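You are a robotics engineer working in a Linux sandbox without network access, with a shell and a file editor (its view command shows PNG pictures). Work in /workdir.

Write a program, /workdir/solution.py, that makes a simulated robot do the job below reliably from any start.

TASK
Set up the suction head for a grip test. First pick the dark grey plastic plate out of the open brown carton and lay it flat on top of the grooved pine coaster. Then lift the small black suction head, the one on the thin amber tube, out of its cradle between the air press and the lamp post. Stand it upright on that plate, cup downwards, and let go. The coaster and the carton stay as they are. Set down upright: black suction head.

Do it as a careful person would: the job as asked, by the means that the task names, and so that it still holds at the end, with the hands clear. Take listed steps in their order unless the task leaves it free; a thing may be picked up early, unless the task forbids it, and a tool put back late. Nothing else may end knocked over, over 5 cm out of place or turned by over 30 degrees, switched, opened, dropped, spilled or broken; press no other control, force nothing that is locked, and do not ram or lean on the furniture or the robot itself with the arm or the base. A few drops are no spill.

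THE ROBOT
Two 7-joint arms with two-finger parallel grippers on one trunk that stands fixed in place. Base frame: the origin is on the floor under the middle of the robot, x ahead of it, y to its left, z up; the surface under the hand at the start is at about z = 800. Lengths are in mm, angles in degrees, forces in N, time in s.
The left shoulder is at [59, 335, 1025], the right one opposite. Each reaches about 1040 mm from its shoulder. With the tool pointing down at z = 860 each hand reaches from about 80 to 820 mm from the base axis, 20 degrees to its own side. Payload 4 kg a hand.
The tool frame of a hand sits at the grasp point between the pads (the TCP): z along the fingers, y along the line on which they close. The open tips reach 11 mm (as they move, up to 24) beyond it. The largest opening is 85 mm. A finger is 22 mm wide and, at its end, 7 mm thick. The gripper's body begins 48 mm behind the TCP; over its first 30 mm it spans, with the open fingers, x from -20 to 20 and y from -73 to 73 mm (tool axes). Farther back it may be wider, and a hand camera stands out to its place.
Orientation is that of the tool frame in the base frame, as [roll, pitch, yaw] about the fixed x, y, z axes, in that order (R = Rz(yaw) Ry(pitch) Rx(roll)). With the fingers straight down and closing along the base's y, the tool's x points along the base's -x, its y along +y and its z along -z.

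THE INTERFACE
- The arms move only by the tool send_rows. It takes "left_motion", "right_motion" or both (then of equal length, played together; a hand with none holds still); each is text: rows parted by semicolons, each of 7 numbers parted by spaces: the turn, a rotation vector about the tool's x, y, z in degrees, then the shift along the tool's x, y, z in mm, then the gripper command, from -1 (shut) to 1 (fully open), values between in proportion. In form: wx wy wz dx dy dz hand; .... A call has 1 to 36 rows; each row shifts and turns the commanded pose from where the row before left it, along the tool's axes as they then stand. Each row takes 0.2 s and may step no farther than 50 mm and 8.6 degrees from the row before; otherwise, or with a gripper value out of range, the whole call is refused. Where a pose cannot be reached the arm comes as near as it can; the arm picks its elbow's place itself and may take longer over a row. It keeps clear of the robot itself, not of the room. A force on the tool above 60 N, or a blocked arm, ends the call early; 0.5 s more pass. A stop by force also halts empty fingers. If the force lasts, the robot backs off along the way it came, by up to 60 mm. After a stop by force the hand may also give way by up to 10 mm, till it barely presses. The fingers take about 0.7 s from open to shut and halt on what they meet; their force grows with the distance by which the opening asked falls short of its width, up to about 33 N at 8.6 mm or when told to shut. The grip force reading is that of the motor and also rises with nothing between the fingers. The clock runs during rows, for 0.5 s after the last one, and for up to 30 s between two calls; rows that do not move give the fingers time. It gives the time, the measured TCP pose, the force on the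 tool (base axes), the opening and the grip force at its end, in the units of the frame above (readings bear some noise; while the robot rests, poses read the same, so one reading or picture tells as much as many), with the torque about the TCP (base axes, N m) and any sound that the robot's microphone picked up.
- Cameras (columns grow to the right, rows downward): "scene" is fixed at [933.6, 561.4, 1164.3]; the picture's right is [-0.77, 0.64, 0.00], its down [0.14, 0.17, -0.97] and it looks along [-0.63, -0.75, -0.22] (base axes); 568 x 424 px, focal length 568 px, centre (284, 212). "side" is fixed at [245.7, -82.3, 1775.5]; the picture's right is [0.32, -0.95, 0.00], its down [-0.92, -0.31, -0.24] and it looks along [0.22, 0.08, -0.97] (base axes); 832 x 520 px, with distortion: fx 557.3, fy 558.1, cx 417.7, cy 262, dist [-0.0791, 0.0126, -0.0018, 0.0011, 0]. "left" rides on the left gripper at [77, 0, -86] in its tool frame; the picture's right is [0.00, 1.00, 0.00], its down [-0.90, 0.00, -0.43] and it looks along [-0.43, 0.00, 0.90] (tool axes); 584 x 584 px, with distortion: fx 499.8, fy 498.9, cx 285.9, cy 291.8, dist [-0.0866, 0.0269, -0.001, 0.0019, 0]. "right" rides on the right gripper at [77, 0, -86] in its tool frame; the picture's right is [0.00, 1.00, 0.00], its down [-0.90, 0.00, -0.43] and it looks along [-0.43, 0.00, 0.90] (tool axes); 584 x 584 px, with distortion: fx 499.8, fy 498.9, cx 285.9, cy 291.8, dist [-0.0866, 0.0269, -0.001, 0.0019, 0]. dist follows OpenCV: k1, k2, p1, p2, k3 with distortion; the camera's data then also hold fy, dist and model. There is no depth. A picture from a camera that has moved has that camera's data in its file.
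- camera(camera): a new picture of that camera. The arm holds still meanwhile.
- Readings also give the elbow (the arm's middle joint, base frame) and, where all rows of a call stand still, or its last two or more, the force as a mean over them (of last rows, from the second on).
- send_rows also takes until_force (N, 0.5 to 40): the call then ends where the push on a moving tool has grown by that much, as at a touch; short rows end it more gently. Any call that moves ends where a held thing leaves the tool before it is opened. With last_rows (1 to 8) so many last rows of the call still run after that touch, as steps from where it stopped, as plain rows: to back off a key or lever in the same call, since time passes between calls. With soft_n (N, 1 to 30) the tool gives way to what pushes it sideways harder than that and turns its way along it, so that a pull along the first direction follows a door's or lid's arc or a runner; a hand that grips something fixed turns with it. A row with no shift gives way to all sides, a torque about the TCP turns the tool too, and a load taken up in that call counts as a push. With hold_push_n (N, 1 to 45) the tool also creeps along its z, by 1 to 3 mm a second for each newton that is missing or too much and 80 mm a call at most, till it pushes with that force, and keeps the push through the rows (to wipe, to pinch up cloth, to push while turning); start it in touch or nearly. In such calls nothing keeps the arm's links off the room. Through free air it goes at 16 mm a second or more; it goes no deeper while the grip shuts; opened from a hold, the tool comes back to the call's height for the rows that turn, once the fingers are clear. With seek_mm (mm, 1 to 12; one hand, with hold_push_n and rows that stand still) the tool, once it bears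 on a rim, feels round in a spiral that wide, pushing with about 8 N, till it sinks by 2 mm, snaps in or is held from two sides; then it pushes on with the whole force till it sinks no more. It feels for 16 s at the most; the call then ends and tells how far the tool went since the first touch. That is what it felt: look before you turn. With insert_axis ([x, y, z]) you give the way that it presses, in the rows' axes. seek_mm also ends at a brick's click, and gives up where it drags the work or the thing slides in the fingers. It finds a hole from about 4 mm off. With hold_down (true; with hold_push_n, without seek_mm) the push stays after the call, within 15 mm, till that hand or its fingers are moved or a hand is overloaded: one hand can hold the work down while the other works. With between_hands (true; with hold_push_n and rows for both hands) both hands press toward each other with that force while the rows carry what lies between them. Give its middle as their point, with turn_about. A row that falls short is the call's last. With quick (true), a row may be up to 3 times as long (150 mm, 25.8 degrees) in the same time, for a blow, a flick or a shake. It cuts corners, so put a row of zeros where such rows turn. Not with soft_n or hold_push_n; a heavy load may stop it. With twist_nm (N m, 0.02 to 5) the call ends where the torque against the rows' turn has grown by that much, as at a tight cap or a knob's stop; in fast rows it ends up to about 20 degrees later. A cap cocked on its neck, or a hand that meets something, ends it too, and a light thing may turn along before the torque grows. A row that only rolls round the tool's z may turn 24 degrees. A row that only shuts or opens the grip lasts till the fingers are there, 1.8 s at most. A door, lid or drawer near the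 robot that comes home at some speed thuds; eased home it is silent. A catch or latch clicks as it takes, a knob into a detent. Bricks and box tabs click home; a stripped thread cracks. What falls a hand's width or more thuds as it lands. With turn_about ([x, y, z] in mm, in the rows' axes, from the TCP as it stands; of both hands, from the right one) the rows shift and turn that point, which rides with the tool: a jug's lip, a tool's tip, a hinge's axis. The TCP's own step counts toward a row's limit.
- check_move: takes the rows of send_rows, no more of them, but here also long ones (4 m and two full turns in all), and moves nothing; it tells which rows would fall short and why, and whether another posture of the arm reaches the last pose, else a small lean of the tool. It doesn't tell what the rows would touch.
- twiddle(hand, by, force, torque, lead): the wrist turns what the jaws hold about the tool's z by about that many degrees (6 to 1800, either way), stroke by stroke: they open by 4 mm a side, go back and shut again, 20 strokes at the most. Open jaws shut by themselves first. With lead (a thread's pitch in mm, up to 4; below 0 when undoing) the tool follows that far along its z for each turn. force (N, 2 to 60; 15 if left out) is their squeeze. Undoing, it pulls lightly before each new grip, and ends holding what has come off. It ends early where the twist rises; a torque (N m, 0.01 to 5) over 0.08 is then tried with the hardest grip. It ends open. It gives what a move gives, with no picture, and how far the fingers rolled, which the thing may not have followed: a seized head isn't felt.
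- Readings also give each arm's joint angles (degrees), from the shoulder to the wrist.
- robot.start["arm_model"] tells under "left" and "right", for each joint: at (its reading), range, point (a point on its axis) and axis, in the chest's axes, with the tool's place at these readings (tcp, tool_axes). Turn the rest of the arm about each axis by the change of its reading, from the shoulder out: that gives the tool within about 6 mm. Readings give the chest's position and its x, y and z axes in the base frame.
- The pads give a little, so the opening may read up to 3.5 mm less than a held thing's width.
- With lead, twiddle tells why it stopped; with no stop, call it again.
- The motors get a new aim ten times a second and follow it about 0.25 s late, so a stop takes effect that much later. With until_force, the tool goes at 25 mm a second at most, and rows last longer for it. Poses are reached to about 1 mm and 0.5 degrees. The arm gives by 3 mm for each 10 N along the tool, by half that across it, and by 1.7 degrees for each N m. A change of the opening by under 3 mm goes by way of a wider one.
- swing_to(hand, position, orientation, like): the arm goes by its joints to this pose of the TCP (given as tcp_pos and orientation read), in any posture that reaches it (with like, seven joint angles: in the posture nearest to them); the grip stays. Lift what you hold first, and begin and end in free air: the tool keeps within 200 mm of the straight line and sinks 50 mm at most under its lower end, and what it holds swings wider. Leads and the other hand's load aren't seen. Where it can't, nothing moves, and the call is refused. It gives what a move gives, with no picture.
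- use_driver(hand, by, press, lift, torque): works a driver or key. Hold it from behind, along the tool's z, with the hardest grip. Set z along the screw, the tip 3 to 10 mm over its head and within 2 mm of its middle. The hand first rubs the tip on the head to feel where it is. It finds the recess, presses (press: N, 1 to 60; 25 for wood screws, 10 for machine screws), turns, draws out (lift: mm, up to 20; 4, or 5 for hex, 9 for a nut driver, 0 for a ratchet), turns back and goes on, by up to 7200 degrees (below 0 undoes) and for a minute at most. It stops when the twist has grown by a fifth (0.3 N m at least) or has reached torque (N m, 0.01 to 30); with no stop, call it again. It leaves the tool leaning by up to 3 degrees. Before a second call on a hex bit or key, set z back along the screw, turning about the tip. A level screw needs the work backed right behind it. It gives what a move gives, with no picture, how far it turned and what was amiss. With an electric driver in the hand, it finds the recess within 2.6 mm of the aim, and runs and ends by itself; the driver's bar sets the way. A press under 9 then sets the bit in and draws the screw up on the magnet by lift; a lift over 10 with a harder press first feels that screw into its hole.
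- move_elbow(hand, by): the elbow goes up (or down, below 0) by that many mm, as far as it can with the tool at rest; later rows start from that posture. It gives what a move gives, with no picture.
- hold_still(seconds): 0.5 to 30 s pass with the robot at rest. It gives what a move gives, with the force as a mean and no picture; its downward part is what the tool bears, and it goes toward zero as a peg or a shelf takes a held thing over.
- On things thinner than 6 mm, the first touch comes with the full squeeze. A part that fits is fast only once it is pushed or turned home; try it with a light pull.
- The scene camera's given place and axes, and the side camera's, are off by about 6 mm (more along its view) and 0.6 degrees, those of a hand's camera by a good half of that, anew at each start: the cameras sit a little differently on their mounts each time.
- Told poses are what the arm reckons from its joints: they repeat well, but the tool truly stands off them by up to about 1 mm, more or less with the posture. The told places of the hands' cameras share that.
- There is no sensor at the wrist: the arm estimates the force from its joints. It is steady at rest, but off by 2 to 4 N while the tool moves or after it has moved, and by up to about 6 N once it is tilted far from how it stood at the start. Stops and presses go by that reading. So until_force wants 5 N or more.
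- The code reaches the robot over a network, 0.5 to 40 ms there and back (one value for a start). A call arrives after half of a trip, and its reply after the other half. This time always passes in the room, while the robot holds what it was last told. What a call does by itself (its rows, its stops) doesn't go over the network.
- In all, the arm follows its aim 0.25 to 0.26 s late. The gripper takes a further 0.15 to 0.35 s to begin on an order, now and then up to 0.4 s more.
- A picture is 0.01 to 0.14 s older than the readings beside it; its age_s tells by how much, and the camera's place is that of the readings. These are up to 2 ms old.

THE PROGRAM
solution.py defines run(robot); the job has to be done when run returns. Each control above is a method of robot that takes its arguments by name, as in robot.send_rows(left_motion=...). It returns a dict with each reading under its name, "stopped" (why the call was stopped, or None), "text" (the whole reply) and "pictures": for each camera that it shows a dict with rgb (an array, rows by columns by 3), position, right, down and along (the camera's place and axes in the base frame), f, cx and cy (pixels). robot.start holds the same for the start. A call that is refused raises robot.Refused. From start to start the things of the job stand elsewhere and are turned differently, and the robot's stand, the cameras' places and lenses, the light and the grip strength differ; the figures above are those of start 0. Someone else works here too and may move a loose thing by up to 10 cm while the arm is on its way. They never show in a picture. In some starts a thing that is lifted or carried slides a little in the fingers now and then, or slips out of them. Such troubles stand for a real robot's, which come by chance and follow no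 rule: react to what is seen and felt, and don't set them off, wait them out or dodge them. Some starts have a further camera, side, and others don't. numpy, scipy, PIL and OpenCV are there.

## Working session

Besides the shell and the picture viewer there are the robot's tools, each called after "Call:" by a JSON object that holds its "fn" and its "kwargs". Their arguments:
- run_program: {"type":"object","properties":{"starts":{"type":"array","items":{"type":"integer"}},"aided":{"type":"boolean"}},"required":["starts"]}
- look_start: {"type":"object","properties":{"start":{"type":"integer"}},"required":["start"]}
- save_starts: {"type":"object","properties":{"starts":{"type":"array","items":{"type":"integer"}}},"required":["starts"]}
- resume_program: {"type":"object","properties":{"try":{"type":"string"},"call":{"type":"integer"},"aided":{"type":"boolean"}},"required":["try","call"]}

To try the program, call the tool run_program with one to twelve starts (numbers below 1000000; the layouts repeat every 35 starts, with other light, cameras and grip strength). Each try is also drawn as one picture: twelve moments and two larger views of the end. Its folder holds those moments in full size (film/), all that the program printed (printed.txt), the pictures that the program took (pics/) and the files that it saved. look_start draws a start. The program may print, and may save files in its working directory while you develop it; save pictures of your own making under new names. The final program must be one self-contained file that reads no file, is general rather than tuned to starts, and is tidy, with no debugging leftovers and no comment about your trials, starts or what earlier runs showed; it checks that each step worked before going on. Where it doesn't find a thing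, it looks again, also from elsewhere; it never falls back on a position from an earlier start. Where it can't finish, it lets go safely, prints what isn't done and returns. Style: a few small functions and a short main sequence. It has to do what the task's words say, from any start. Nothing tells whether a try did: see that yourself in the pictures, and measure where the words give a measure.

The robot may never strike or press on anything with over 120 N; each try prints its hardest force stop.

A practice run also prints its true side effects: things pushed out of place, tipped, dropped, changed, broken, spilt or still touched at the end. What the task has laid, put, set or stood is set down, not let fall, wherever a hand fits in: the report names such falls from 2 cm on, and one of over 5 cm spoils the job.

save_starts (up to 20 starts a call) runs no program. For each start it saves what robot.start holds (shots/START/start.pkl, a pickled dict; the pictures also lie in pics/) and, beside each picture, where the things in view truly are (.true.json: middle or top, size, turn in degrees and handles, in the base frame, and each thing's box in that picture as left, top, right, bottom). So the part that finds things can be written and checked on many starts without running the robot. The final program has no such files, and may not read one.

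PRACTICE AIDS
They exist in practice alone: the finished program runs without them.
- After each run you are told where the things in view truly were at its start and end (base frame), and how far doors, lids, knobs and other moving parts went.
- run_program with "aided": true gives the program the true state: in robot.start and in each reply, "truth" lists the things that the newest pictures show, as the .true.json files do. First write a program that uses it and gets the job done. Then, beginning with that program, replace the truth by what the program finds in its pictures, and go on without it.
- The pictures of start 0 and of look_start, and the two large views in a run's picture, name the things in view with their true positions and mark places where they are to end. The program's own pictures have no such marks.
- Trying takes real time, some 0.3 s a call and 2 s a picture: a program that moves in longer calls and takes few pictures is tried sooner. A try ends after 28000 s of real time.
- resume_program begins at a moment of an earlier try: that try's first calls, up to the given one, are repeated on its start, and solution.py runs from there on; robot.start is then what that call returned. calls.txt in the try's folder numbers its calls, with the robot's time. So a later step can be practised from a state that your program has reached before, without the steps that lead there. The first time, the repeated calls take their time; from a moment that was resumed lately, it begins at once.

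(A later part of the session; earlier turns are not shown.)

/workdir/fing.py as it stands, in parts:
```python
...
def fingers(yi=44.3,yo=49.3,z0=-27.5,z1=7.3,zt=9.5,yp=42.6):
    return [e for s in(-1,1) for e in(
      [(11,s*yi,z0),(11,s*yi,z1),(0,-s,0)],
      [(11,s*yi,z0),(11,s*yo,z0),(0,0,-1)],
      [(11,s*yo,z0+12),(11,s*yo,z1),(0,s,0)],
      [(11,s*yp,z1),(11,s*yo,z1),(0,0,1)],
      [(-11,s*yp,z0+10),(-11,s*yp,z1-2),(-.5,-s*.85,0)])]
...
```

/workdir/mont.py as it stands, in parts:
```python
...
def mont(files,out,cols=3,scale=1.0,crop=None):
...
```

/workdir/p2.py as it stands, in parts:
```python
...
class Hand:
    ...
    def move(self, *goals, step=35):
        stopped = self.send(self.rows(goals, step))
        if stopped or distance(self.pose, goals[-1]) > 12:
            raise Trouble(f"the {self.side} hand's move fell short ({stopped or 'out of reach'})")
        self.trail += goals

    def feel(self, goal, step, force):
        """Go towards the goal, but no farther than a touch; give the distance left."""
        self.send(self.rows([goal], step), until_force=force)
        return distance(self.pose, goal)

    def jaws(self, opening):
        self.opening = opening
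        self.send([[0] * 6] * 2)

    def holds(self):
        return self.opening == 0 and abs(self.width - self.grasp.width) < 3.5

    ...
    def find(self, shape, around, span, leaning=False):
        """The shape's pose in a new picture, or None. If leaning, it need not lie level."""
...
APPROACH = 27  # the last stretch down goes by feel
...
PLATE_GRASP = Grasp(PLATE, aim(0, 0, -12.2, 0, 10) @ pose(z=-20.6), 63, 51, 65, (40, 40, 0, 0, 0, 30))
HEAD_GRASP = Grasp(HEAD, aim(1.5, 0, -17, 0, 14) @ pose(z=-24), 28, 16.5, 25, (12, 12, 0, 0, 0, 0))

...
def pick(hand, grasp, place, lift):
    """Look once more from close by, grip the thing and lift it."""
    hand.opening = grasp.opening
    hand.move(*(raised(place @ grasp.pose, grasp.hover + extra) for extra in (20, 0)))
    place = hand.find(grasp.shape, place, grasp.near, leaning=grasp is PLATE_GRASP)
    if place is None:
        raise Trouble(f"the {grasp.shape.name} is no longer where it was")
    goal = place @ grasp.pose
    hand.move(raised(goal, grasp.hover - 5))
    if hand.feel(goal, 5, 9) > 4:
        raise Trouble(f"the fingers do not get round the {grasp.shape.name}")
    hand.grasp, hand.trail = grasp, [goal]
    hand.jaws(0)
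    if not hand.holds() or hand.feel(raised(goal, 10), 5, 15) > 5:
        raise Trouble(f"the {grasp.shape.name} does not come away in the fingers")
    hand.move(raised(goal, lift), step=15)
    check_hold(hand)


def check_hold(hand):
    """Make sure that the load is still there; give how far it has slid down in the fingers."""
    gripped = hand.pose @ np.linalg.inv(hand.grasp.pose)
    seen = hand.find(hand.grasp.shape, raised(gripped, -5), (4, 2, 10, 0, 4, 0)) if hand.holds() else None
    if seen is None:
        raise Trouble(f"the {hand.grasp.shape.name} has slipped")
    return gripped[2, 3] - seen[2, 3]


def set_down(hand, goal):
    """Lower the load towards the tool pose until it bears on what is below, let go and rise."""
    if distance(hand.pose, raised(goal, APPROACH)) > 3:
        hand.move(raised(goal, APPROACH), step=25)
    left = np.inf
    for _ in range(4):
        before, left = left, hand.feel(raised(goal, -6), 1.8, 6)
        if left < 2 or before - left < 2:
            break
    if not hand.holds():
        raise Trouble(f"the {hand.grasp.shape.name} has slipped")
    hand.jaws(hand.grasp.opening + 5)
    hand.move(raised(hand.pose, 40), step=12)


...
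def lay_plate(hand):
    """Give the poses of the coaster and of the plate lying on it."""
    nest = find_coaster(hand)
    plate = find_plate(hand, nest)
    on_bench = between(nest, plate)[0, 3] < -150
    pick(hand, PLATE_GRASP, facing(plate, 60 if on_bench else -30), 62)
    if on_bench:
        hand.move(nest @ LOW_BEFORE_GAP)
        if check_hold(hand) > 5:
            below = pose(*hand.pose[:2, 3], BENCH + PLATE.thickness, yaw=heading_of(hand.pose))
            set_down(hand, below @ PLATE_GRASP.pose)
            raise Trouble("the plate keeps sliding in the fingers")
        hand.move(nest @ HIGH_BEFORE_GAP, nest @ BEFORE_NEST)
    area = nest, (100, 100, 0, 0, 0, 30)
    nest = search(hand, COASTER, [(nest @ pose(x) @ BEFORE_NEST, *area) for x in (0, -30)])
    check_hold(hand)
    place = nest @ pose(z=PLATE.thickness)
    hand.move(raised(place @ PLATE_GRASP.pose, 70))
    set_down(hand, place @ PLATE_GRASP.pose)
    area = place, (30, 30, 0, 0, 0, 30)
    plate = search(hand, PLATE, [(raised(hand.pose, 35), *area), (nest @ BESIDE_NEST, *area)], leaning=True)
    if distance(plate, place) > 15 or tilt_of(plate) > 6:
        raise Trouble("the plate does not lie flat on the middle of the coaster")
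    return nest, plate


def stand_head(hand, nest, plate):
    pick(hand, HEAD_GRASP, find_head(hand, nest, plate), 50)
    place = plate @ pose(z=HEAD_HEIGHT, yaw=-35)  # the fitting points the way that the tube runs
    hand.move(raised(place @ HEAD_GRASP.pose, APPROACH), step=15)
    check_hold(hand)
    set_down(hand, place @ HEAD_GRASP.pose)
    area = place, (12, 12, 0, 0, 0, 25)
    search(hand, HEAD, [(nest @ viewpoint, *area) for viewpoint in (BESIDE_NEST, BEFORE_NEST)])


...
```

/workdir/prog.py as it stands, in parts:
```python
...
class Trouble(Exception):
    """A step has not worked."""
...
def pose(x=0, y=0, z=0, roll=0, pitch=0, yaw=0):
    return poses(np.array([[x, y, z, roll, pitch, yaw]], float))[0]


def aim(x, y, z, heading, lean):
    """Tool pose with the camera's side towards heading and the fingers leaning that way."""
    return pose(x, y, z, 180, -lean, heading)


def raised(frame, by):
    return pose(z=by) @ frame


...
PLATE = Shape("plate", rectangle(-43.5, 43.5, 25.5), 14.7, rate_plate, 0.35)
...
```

```bash
cd /workdir; for d in runs/011_* runs/010_*; do echo $d; python lg.py -c $d | grep -E -A2 "w 2[78]\.. .*until_force" | cut -c1-150; done
```

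```text
runs/011_start100
  51.8 send_ [ 700.8 -177.7  916.  -179.9  -13.6  -90.6] w 28.5 F [ 1.8 -2.2  2.1] {'until_force': 9}  
  53.1 send_ [ 701.6 -176.5  914.3 -179.7  -13.6  -90.6] w 16.8 F [ 2.5 -0.7 -0.8]   
  54.2 send_ [ 700.5 -175.8  922.9 -179.9  -13.9  -90.3] w 16.8 F [ 3.9  1.4 -4.8] {'until_force': 15}  
runs/011_start102
  53.7 send_ [ 654.4 -275.   917.3 -179.5  -13.9  -89.5] w 28.3 F [-0.5 -1.9  5.1] {'until_force': 9}  
  55.2 send_ [ 653.8 -275.1  917.3 -179.8  -14.1  -89.5] w 16.8 F [-0.5  0.8  5.7]   
  56.2 send_ [ 653.6 -275.4  921.  -179.9  -14.   -89.5] w 16.8 F [ 1.5  0.9 -1.7] {'until_force': 15}  
runs/011_start109
  54.0 send_ [ 650.6 -277.   917.  -179.6  -13.9  -90.1] w 28.4 F [ 0.8 -3.2  4.9] {'until_force': 9}  
  55.3 send_ [ 651.6 -275.5  917.4 -179.5  -13.6  -90. ] w 16.7 F [ 2.9 -1.6  5. ]   
  56.3 send_ [ 651.8 -276.8  919.3 -179.9  -14.   -90.1] w 16.7 F [ 4.9 -3.4 -2.9] {'until_force': 15}  
runs/011_start112
  53.7 send_ [ 655.7 -228.9  915.   179.8  -13.9  -90. ] w 28.4 F [ 1.4 -0.8 -1.1] {'until_force': 9}  
  55.2 send_ [ 654.8 -228.5  915.2  179.7  -14.1  -90.1] w 16.8 F [-1.4 -1.6  0.4]   
  56.3 send_ [ 655.5 -229.   923.6 -180.   -13.5  -89.6] w 16.8 F [ 0.3  0.  -1.8] {'until_force': 15}  
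runs/010_start102
  46.1 send_ [ 652.5 -276.6  917.7 -179.6  -14.3  -89.6] w 28.0 F [ 2.1 -2.7  6.3] {'until_force': 8}  
  47.9 send_ [ 653.2 -274.9  917.9 -179.6  -14.1  -89.7] w 16.8 F [ 1.6 -1.3  7.8]   
  49.6 send_ [ 652.4 -275.1  960.6  179.8  -13.8  -89.4] w 16.8 F [ 1.2  1.2 -0.8]   
runs/010_start103
  45.0 send_ [ 650.6 -228.5  913.6  180.   -14.1  -88.9] w 28.1 F [-1.2 -0.2  1.1] {'until_force': 8}  
  46.5 send_ [ 651.4 -228.2  913.9  180.   -14.1  -89.5] w 16.9 F [-1.  -0.8  0.9]   
  48.4 send_ [ 651.1 -228.3  964.   179.9  -14.1  -88.9] w 16.9 F [-1.4 -0.4 -0.8]   
runs/010_start104
  44.7 send_ [ 652.8 -228.2  914.4 -179.8  -14.   -90. ] w 28.4 F [ 0.  -0.2 -0.8] {'until_force': 8}  
  46.2 send_ [ 652.7 -228.1  914.4 -179.8  -14.1  -90. ] w 16.5 F [-0.3 -0.2 -0.9]   
  48.1 send_ [ 652.8 -230.4  964.4  180.   -13.6  -90. ] w 16.5 F [ 0.2 -1.2 -2.7]   
runs/010_start105
  45.7 send_ [ 655.5 -226.1  918.2 -179.8  -13.5  -89.4] w 28.0 F [0.2 0.9 5.2] {'until_force': 8}  
  47.4 send_ [ 654.6 -225.6  917.5  179.9  -13.6  -89.4] w 16.4 F [-3.   0.6  5.6]   
  49.2 send_ [ 655.4 -228.   961.  -179.9  -14.   -89.5] w 16.4 F [ 0.2 -0.4 -1.5]   
runs/010_start106
  44.1 send_ [ 703.6 -177.7  915.3 -179.9  -14.   -90. ] w 28.5 F [-0.9 -1.2  1.1] {'until_force': 8}  
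  45.6 send_ [ 704.4 -177.2  915.3 -179.8  -14.2  -90.1] w 16.3 F [-1.  -2.6  3.1]   
  47.5 send_ [ 704.2 -178.   963.5  179.7  -13.8  -89.9] w 16.3 F [ 0.4  0.6 -1.1]   
runs/010_start107
  45.7 send_ [ 651.4 -228.1  915.3 -179.9  -14.1  -90.2] w 28.4 F [ 0.4 -3.3  2.7] {'until_force': 8}  
  47.4 send_ [ 651.6 -226.4  914.9 -179.7  -14.2  -90.3] w 16.4 F [ 2.4 -2.3  1.2]   
  49.4 send_ [ 651.8 -225.9  962.9  179.7  -13.8  -90.1] w 16.4 F [-0.2 -0.6 -1.3]   
runs/010_start108
  45.6 send_ [ 654.  -179.9  913.6  179.9  -14.   -89.7] w 28.5 F [ 1.3 -1.   2.2] {'until_force': 8}  
  47.2 send_ [ 654.  -179.9  915.1  179.9  -14.   -89.7] w 16.7 F [-0.3 -0.3  2.1]   
  49.1 send_ [ 654.5 -180.1  963.6  179.9  -13.9  -89.7] w 16.3 F [ 1.3 -0.1 -0.6]   
runs/010_start109
  46.1 send_ [ 650.1 -277.1  916.8 -179.9  -14.1  -89.4] w 27.9 F [-0.1 -2.2  0.2] {'until_force': 8}  
  47.6 send_ [ 651.3 -276.5  915.9 -179.9  -13.9  -89.4] w 16.7 F [ 4.6 -1.1 -0.8]   
  49.6 send_ [ 649.5 -276.9  963.7  179.8  -13.7  -89.8] w 16.7 F [ 1.7 -0.6 -1. ]   
runs/010_start110
  43.8 send_ [ 651.  -177.9  914.   179.8  -13.8  -89.6] w 28.1 F [ 2.  0. -1.] {'until_force': 8}  
  45.3 send_ [ 651.5 -177.9  914.4  180.   -13.8  -90. ] w 16.8 F [ 4.3 -0.6 -1.5]   
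  47.2 send_ [ 650.3 -179.   964.9  179.8  -14.1  -89.6] w 16.8 F [ 1.7  0.3 -2.2]   
runs/010_start111
  46.4 send_ [ 651.6 -277.3  917.3 -179.9  -13.8  -89.7] w 28.3 F [-1.2  0.3  5.9] {'until_force': 8}  
  47.9 send_ [ 652.1 -277.8  914.4 -179.7  -13.8  -89.8] w 16.4 F [ 2.5 -0.7  0.5]   
  49.8 send_ [ 649.8 -278.7  964.3  179.6  -13.9  -89.6] w 16.4 F [-0.3 -0.1 -1.5]   
runs/010_start112
runs/010_start113
  44.9 send_ [ 653.3 -228.5  914.5  179.9  -13.9  -89.8] w 28.4 F [1.5 0.  0.7] {'until_force': 8}  
  46.4 send_ [ 653.4 -228.8  914.2  179.9  -13.9  -89.8] w 16.6 F [ 0.9 -0.3  0.5]   
  48.4 send_ [ 653.1 -228.5  964.3  179.9  -13.9  -89.8] w 16.6 F [ 1.4 -0.6 -0.5]   
```

```bash
cd /workdir && cat lg.py st.py mont.py; ls runs/011_start109 runs/011_start109/pics runs/011_start109/film
```

```text
import sys,json,glob,numpy as np
from p1 import *
np.set_printoptions(suppress=True,precision=1,linewidth=220)
OFF={'plate':(0,7.5),'coaster':(0,6),'suction head':(-13,23),'carton':(0,22.5)}
def events(d):
    out=[];call=None;truth={};n=0
    for l in open(d+'/log.txt'):
        k,_,v=l.partition(' ')
        try: v=json.loads(v)
        except: out.append(('TXT',l.strip())); continue
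        if k=='CALL': call=v
        if k=='LOOK': truth=v; n+=1; v=dict(truth=v,n=n,call=call)
        if k=='FIT':
            v.update(n=n,call=call); t=truth.get(v['name'].split()[-1]); v['truth']=t; v['err']=None
            if t:
                dx,dz=OFF[v['name']]; G=pose(*t[:3],yaw=t[3])@pose(dx,0,dz); m={'plate':180,'coaster':90,'carton':90}.get(v['name'],360)
                v['err']=np.r_[np.array(v['at'][:3])-G[:3,3],(v['at'][5]-t[3]+m/2)%m-m/2]
        out.append((k,v))
    return out
def show(d,calls=True):
    print('==',d)
    for k,v in events(d):
        if k=='CALL' and (calls or v['stop'] or v['x']): print(' ',v['t'],v['f'][:5],np.array(v['p']),'w',v['w'],'F',np.array(v['F']),v['o'] or '',(v['stop'] or '')[:90],v['x'] or '')
        if k=='FIT': print('    fit',v['n'],v['name'],np.array(v['at']),v['r'],'err',v['err'],'tilt',v['truth'] and v['truth'][4])
        if k=='TXT': print('    ',v)
if __name__=='__main__':
    for d in sys.argv[1:]:
        if d!='-c': show(d,'-c' in sys.argv)
import sys
from lg import *
R={}
for d in sys.argv[1:]:
    sl=[];n=0;txt=[];last=None
    for k,v in events(d):
        if k=='FIT':
            held=v['call']['gf']>10; key=(v['name'],tuple(int(x) for x in v['span']),int(round(v['eye'][2]/50)*50) if v['name']=='coaster' else 0)
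            R.setdefault(key,[]).append([*(v['err'] if v['err'] is not None else [0]*4),v['r']])
            if v['span'][:2]==[4,2]: sl.append(round(v['around'][2]+5-v['at'][2]))
            last=None
        if k=='LOOK': last=v
        if k=='CALL':
            if last and last['call']['gf']>10 and v['gf']<10:
                t=last['truth']; t=t.get('plate' if last['call']['w']>40 else 'head'); sl.append(f"rel z{t[2]:.0f} t{t[4]}" if t else 'rel?')
            last=None
            if v['o'].get('until_force')==6: sl.append(('T' if v['stop'] else 'n')+f"{v['p'][2]:.1f}")
            elif v['stop']: sl.append(v['stop'][:100])
            if v['x']: sl.append(v['x'])
            T=v['t']
        if k=='TXT': sl.append(v[4:64] if 'Done' not in v else 'OK')
    print(d[5:],T,' '.join(map(str,sl)))
for k,v in R.items():
    v=np.array(v); print(k,len(v),v[:,:4].mean(0),v[:,:4].std(0),abs(v[:,:4]).max(0),v[:,4].min(),v[:,4].max())
import sys,cv2,numpy as np
def mont(files,out,cols=3,scale=1.0,crop=None):
    ims=[]
    for f in files:
        im=cv2.imread(f) if isinstance(f,str) else f
        if crop: im=im[crop[1]:crop[3],crop[0]:crop[2]]
        ims.append(cv2.resize(im,None,fx=scale,fy=scale,interpolation=cv2.INTER_CUBIC if scale>1 else cv2.INTER_AREA))
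    h=max(i.shape[0] for i in ims);w=max(i.shape[1] for i in ims)
    rows=(len(ims)+cols-1)//cols
    M=np.zeros((rows*h,cols*w,3),np.uint8)
    for k,i in enumerate(ims):
        M[k//cols*h:k//cols*h+i.shape[0],k%cols*w:k%cols*w+i.shape[1]]=i
    cv2.imwrite(out,M)
runs/011_start109:
calls.txt
film
film.png
log.txt
pics
printed.txt
solution.py

runs/011_start109/film:
00_0s.png
01_11s.png
02_26s.png
03_32s.png
04_43s.png
05_48s.png
06_59s.png
07_64s.png
08_75s.png
09_81s.png
10_92s.png
11_93s.png

runs/011_start109/pics:
000_left.json
000_left.png
000_right.json
000_right.png
000_scene.json
000_scene.png
000_side.json
000_side.png
005_right.json
005_right.png
007_right.json
007_right.png
009_right.json
009_right.png
012_right.json
012_right.png
014_right.json
014_right.png
021_right.json
021_right.png
024_right.json
024_right.png
026_right.json
026_right.png
027_right.json
027_right.png
034_right.json
034_right.png
038_right.json
038_right.png
041_right.json
041_right.png
043_right.json
043_right.png
053_right.json
053_right.png
059_right.json
059_right.png
061_right.json
061_right.png
062_right.json
062_right.png
065_right.json
065_right.png
068_right.json
068_right.png
071_right.json
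071_right.png
072_right.json
072_right.png
074_right.json
074_right.png
078_right.json
078_right.png
080_right.json
080_right.png
081_right.json
081_right.png
083_right.json
083_right.png
087_right.json
087_right.png
089_right.json
089_right.png
090_right.json
090_right.png
093_right.json
093_right.png
```

```bash
cd /workdir && cat runs/011_start109/calls.txt | sed -n 40,62p | cut -c1-160; python -c "
from mont import *
mont(['runs/011_start109/pics/0%d_right.png'%k for k in (41,43,53,59)],'v/a.png',cols=2,scale=1.0)"
```

```text
40 56.3 s send_rows
41 57.1 s send_rows
42 59.1 s send_rows
43 60.4 s send_rows
44 60.4 s camera
45 62.1 s send_rows
46 63.5 s send_rows
47 64.2 s send_rows
48 67.3 s send_rows
49 67.3 s camera
50 68.9 s send_rows
51 68.9 s camera
52 69.6 s camera
53 71.4 s send_rows
54 71.4 s camera
55 72.8 s send_rows
56 73.9 s send_rows
57 73.9 s camera
58 75.5 s send_rows
59 75.5 s camera
60 76.2 s camera
61 78.0 s send_rows
62 78.0 s camera
```

View /workdir/v/a.png

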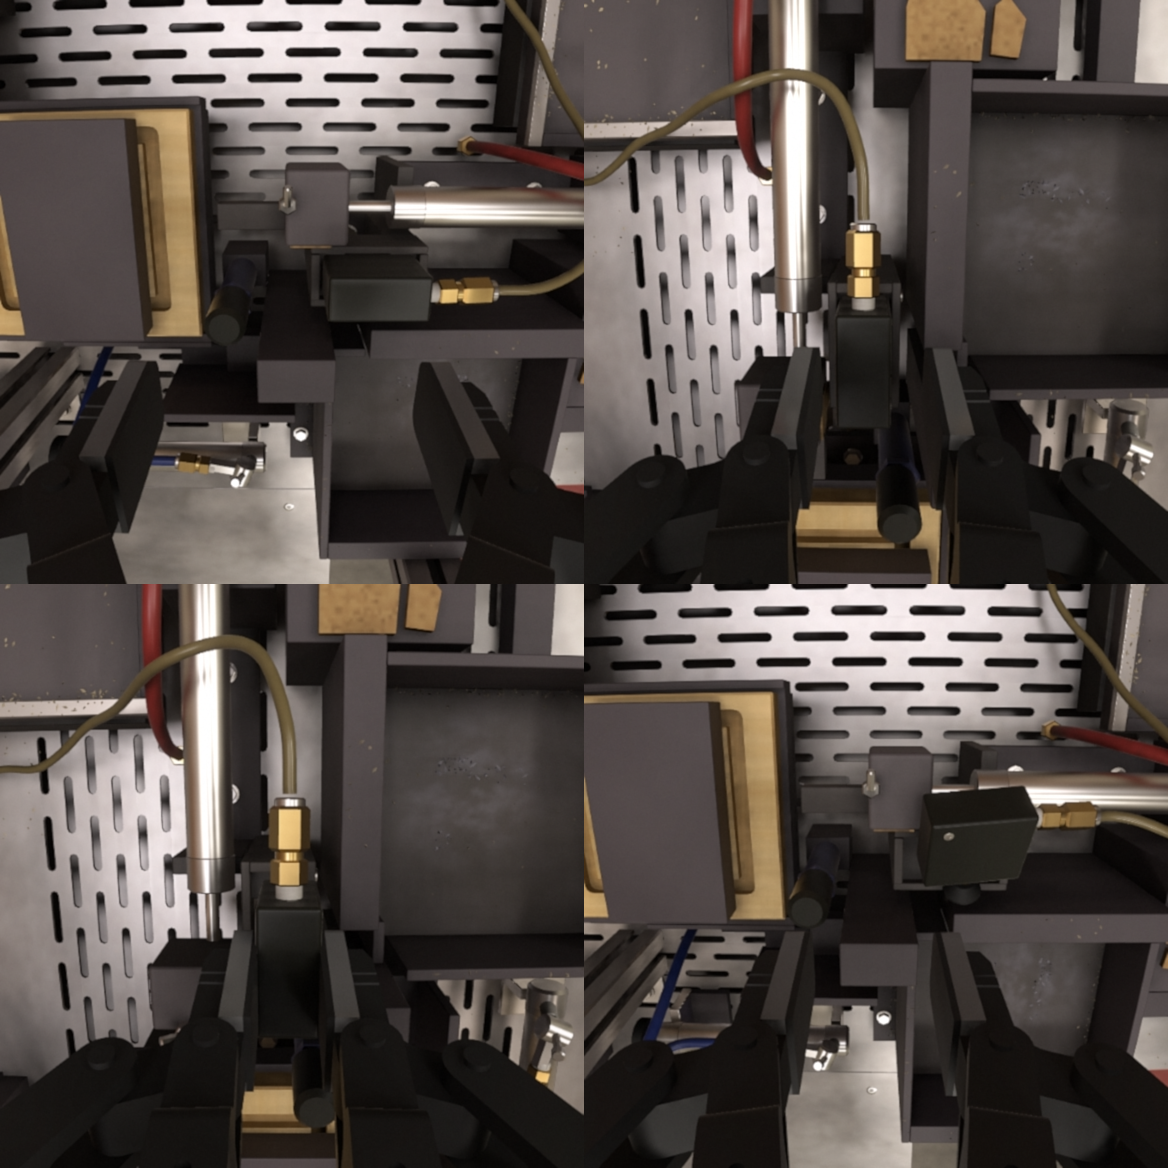

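```bash
cd /workdir && cp p2.py p2_v2.py && python - <<'E'
s=open('p2.py').read()
s=s.replace("aim(1.5, 0, -17, 0, 14)","aim(4.5, 0, -17, 0, 14)")
s=s.replace('''    if hand.feel(goal, 5, 9) > 4:
        raise Trouble(f"the fingers do not get round the {grasp.shape.name}")
    hand.grasp, hand.trail = grasp, [goal]
    hand.jaws(0)
    if not hand.holds() or hand.feel(raised(goal, 10), 5, 15) > 5:
        raise Trouble(f"the {grasp.shape.name} does not come away in the fingers")
    hand.move(raised(goal, lift), step=15)
    check_hold(hand)
''','''    if hand.feel(goal, 5, 9) > 5:
        raise Trouble(f"the fingers do not get round the {grasp.shape.name}")
    hand.grasp, hand.trail = grasp, [goal]
    hand.jaws(0)
    check_grip(hand)
    hand.move(raised(goal, 8), raised(goal, lift), step=10)
    check_grip(hand)
''')
s=s.replace('''def check_hold(hand):
    """Make sure that the load is still there; give how far it has slid down in the fingers."""
    gripped = hand.pose @ np.linalg.inv(hand.grasp.pose)
    seen = hand.find(hand.grasp.shape, raised(gripped, -5), (4, 2, 10, 0, 4, 0)) if hand.holds() else None
    if seen is None:
        raise Trouble(f"the {hand.grasp.shape.name} has slipped")
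    return gripped[2, 3] - seen[2, 3]
''','''def check_grip(hand):
    if not hand.holds():
        raise Trouble(f"the {hand.grasp.shape.name} is not between the fingers")


def plate_slide(hand):
    """How far the plate has slid down in the fingers."""
    check_grip(hand)
    gripped = hand.pose @ np.linalg.inv(PLATE_GRASP.pose)
    seen = hand.find(PLATE, raised(gripped, -5), (4, 2, 10, 0, 4, 0))
    if seen is None:
        raise Trouble("the plate has shifted in the fingers")
    return gripped[2, 3] - seen[2, 3]
''')
s=s.replace('''    if not hand.holds():
        raise Trouble(f"the {hand.grasp.shape.name} has slipped")
    hand.jaws(hand.grasp.opening + 5)''','''    check_grip(hand)
    hand.jaws(hand.grasp.opening + 5)''')
s=s.replace("if check_hold(hand) > 5:","if plate_slide(hand) > 5:")
s=s.replace('''    check_hold(hand)
    place = nest @ pose(z=PLATE.thickness)''','''    check_grip(hand)
    place = nest @ pose(z=PLATE.thickness)''')
s=s.replace('''    hand.move(raised(place @ HEAD_GRASP.pose, APPROACH), step=15)
    check_hold(hand)
    set_down(hand, place @ HEAD_GRASP.pose)
''','''    hand.trail = [place @ HEAD_GRASP.pose]  # the cradle is too tight a place to put it back
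    hand.move(raised(place @ HEAD_GRASP.pose, APPROACH), step=15)
    set_down(hand, place @ HEAD_GRASP.pose)
''')
open('p2.py','w').write(s)
E
grep -n check_hold p2.py; cat p1.py p2.py > prog.py; cat prog.py dev.py > solution.py; python -c "import solution"; python st.py runs/010_* runs/011_* | head -20 | cut -c1-220
```

```text
010_start102 62.0 1 11 T905.0 rel z879 t2 stopped in row 16 (right hand): the force on the tool changed by as much as was asked; the commanded rel z908 t2
010_start103 61.9 0 0 T892.8 rel z877 t0 stopped in row 23 (right hand): the force on the tool changed by as much as was asked; the commanded rel z908 t0
010_start104 61.2 0 3 T895.2 rel z877 t0 stopped in row 22 (right hand): the force on the tool changed by as much as was asked; the commanded rel z908 t0
010_start105 62.1 0 7 T901.3 rel z879 t1 stopped in row 19 (right hand): the force on the tool changed by as much as was asked; the commanded rel z908 t1
010_start106 61.1 0 0 T892.8 rel z878 t0 stopped in row 23 (right hand): the force on the tool changed by as much as was asked; the commanded rel z908 t0
010_start107 62.8 0 1 T893.4 rel z878 t0 stopped in row 21 (right hand): the force on the tool changed by as much as was asked; the commanded rel z908 t0
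010_start108 62.3 1 8 T899.0 rel z878 t0 stopped in row 20 (right hand): the force on the tool changed by as much as was asked; the commanded rel z908 t1
010_start109 62.8 1 12 T903.5 rel z878 t0 stopped in row 21 (right hand): the force on the tool changed by as much as was asked; the commanded rel z908 t0
010_start110 60.3 1 1 T893.2 rel z877 t0 stopped in row 22 (right hand): the force on the tool changed by as much as was asked; the commanded rel z908 t1
010_start111 62.9 -1 0 T892.9 rel z878 t0 stopped in row 22 (right hand): the force on the tool changed by as much as was asked; the commanded rel z908 t0
010_start112 18.5 
010_start113 61.9 0 3 T895.8 rel z878 t0 stopped in row 22 (right hand): the force on the tool changed by as much as was asked; the commanded rel z908 t0
011_start100 70.1 -1 0 0 T892.5 T892.7 rel z877 t0 5 -1 T937.3 T937.2 rel z908 t1 OK
011_start102 71.8 0 0 0 T893.3 T893.1 rel z877 t0 3 14 T940.2 T940.2 rel z908 t1 OK
011_start109 93.0 0 1 1 T893.3 T893.3 rel z877 t0 Trouble: the suction head does not come away in the fingers. T936.3 T936.3 rel z904 t1 Trouble: the suction head is nowhere to be seen. Trouble: the suction head is nowhe
011_start112 72.3 0 1 0 T892.9 T892.6 rel z877 t0 11 4 T938.1 T938.2 rel z908 t1 OK
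('fingers', (10, 10, 14, 0, 0, 0), 0) 16 [0. 0. 0. 0.] [0. 0. 0. 0.] [0. 0. 0. 0.] 0.55 0.71
('coaster', (120, 130, 0, 0, 0, 45), 1250) 12 [ 1.8  0.   0.  -0.2] [2.4 1.4 0.  0.2] [7.1 3.7 0.  0.5] 0.55 0.59
('plate', (130, 130, 0, 0, 0, 90), 0) 12 [-0.2 -0.1  0.2 -0.2] [0.6 1.1 0.  0.2] [1.4 1.8 0.2 0.4] 0.19 0.6
('plate', (40, 40, 0, 0, 0, 40), 0) 11 [ 0.1 -0.9  0.2 -0.1] [0.4 0.4 0.  0.2] [0.9 1.6 0.2 0.4] 0.6 0.69
```

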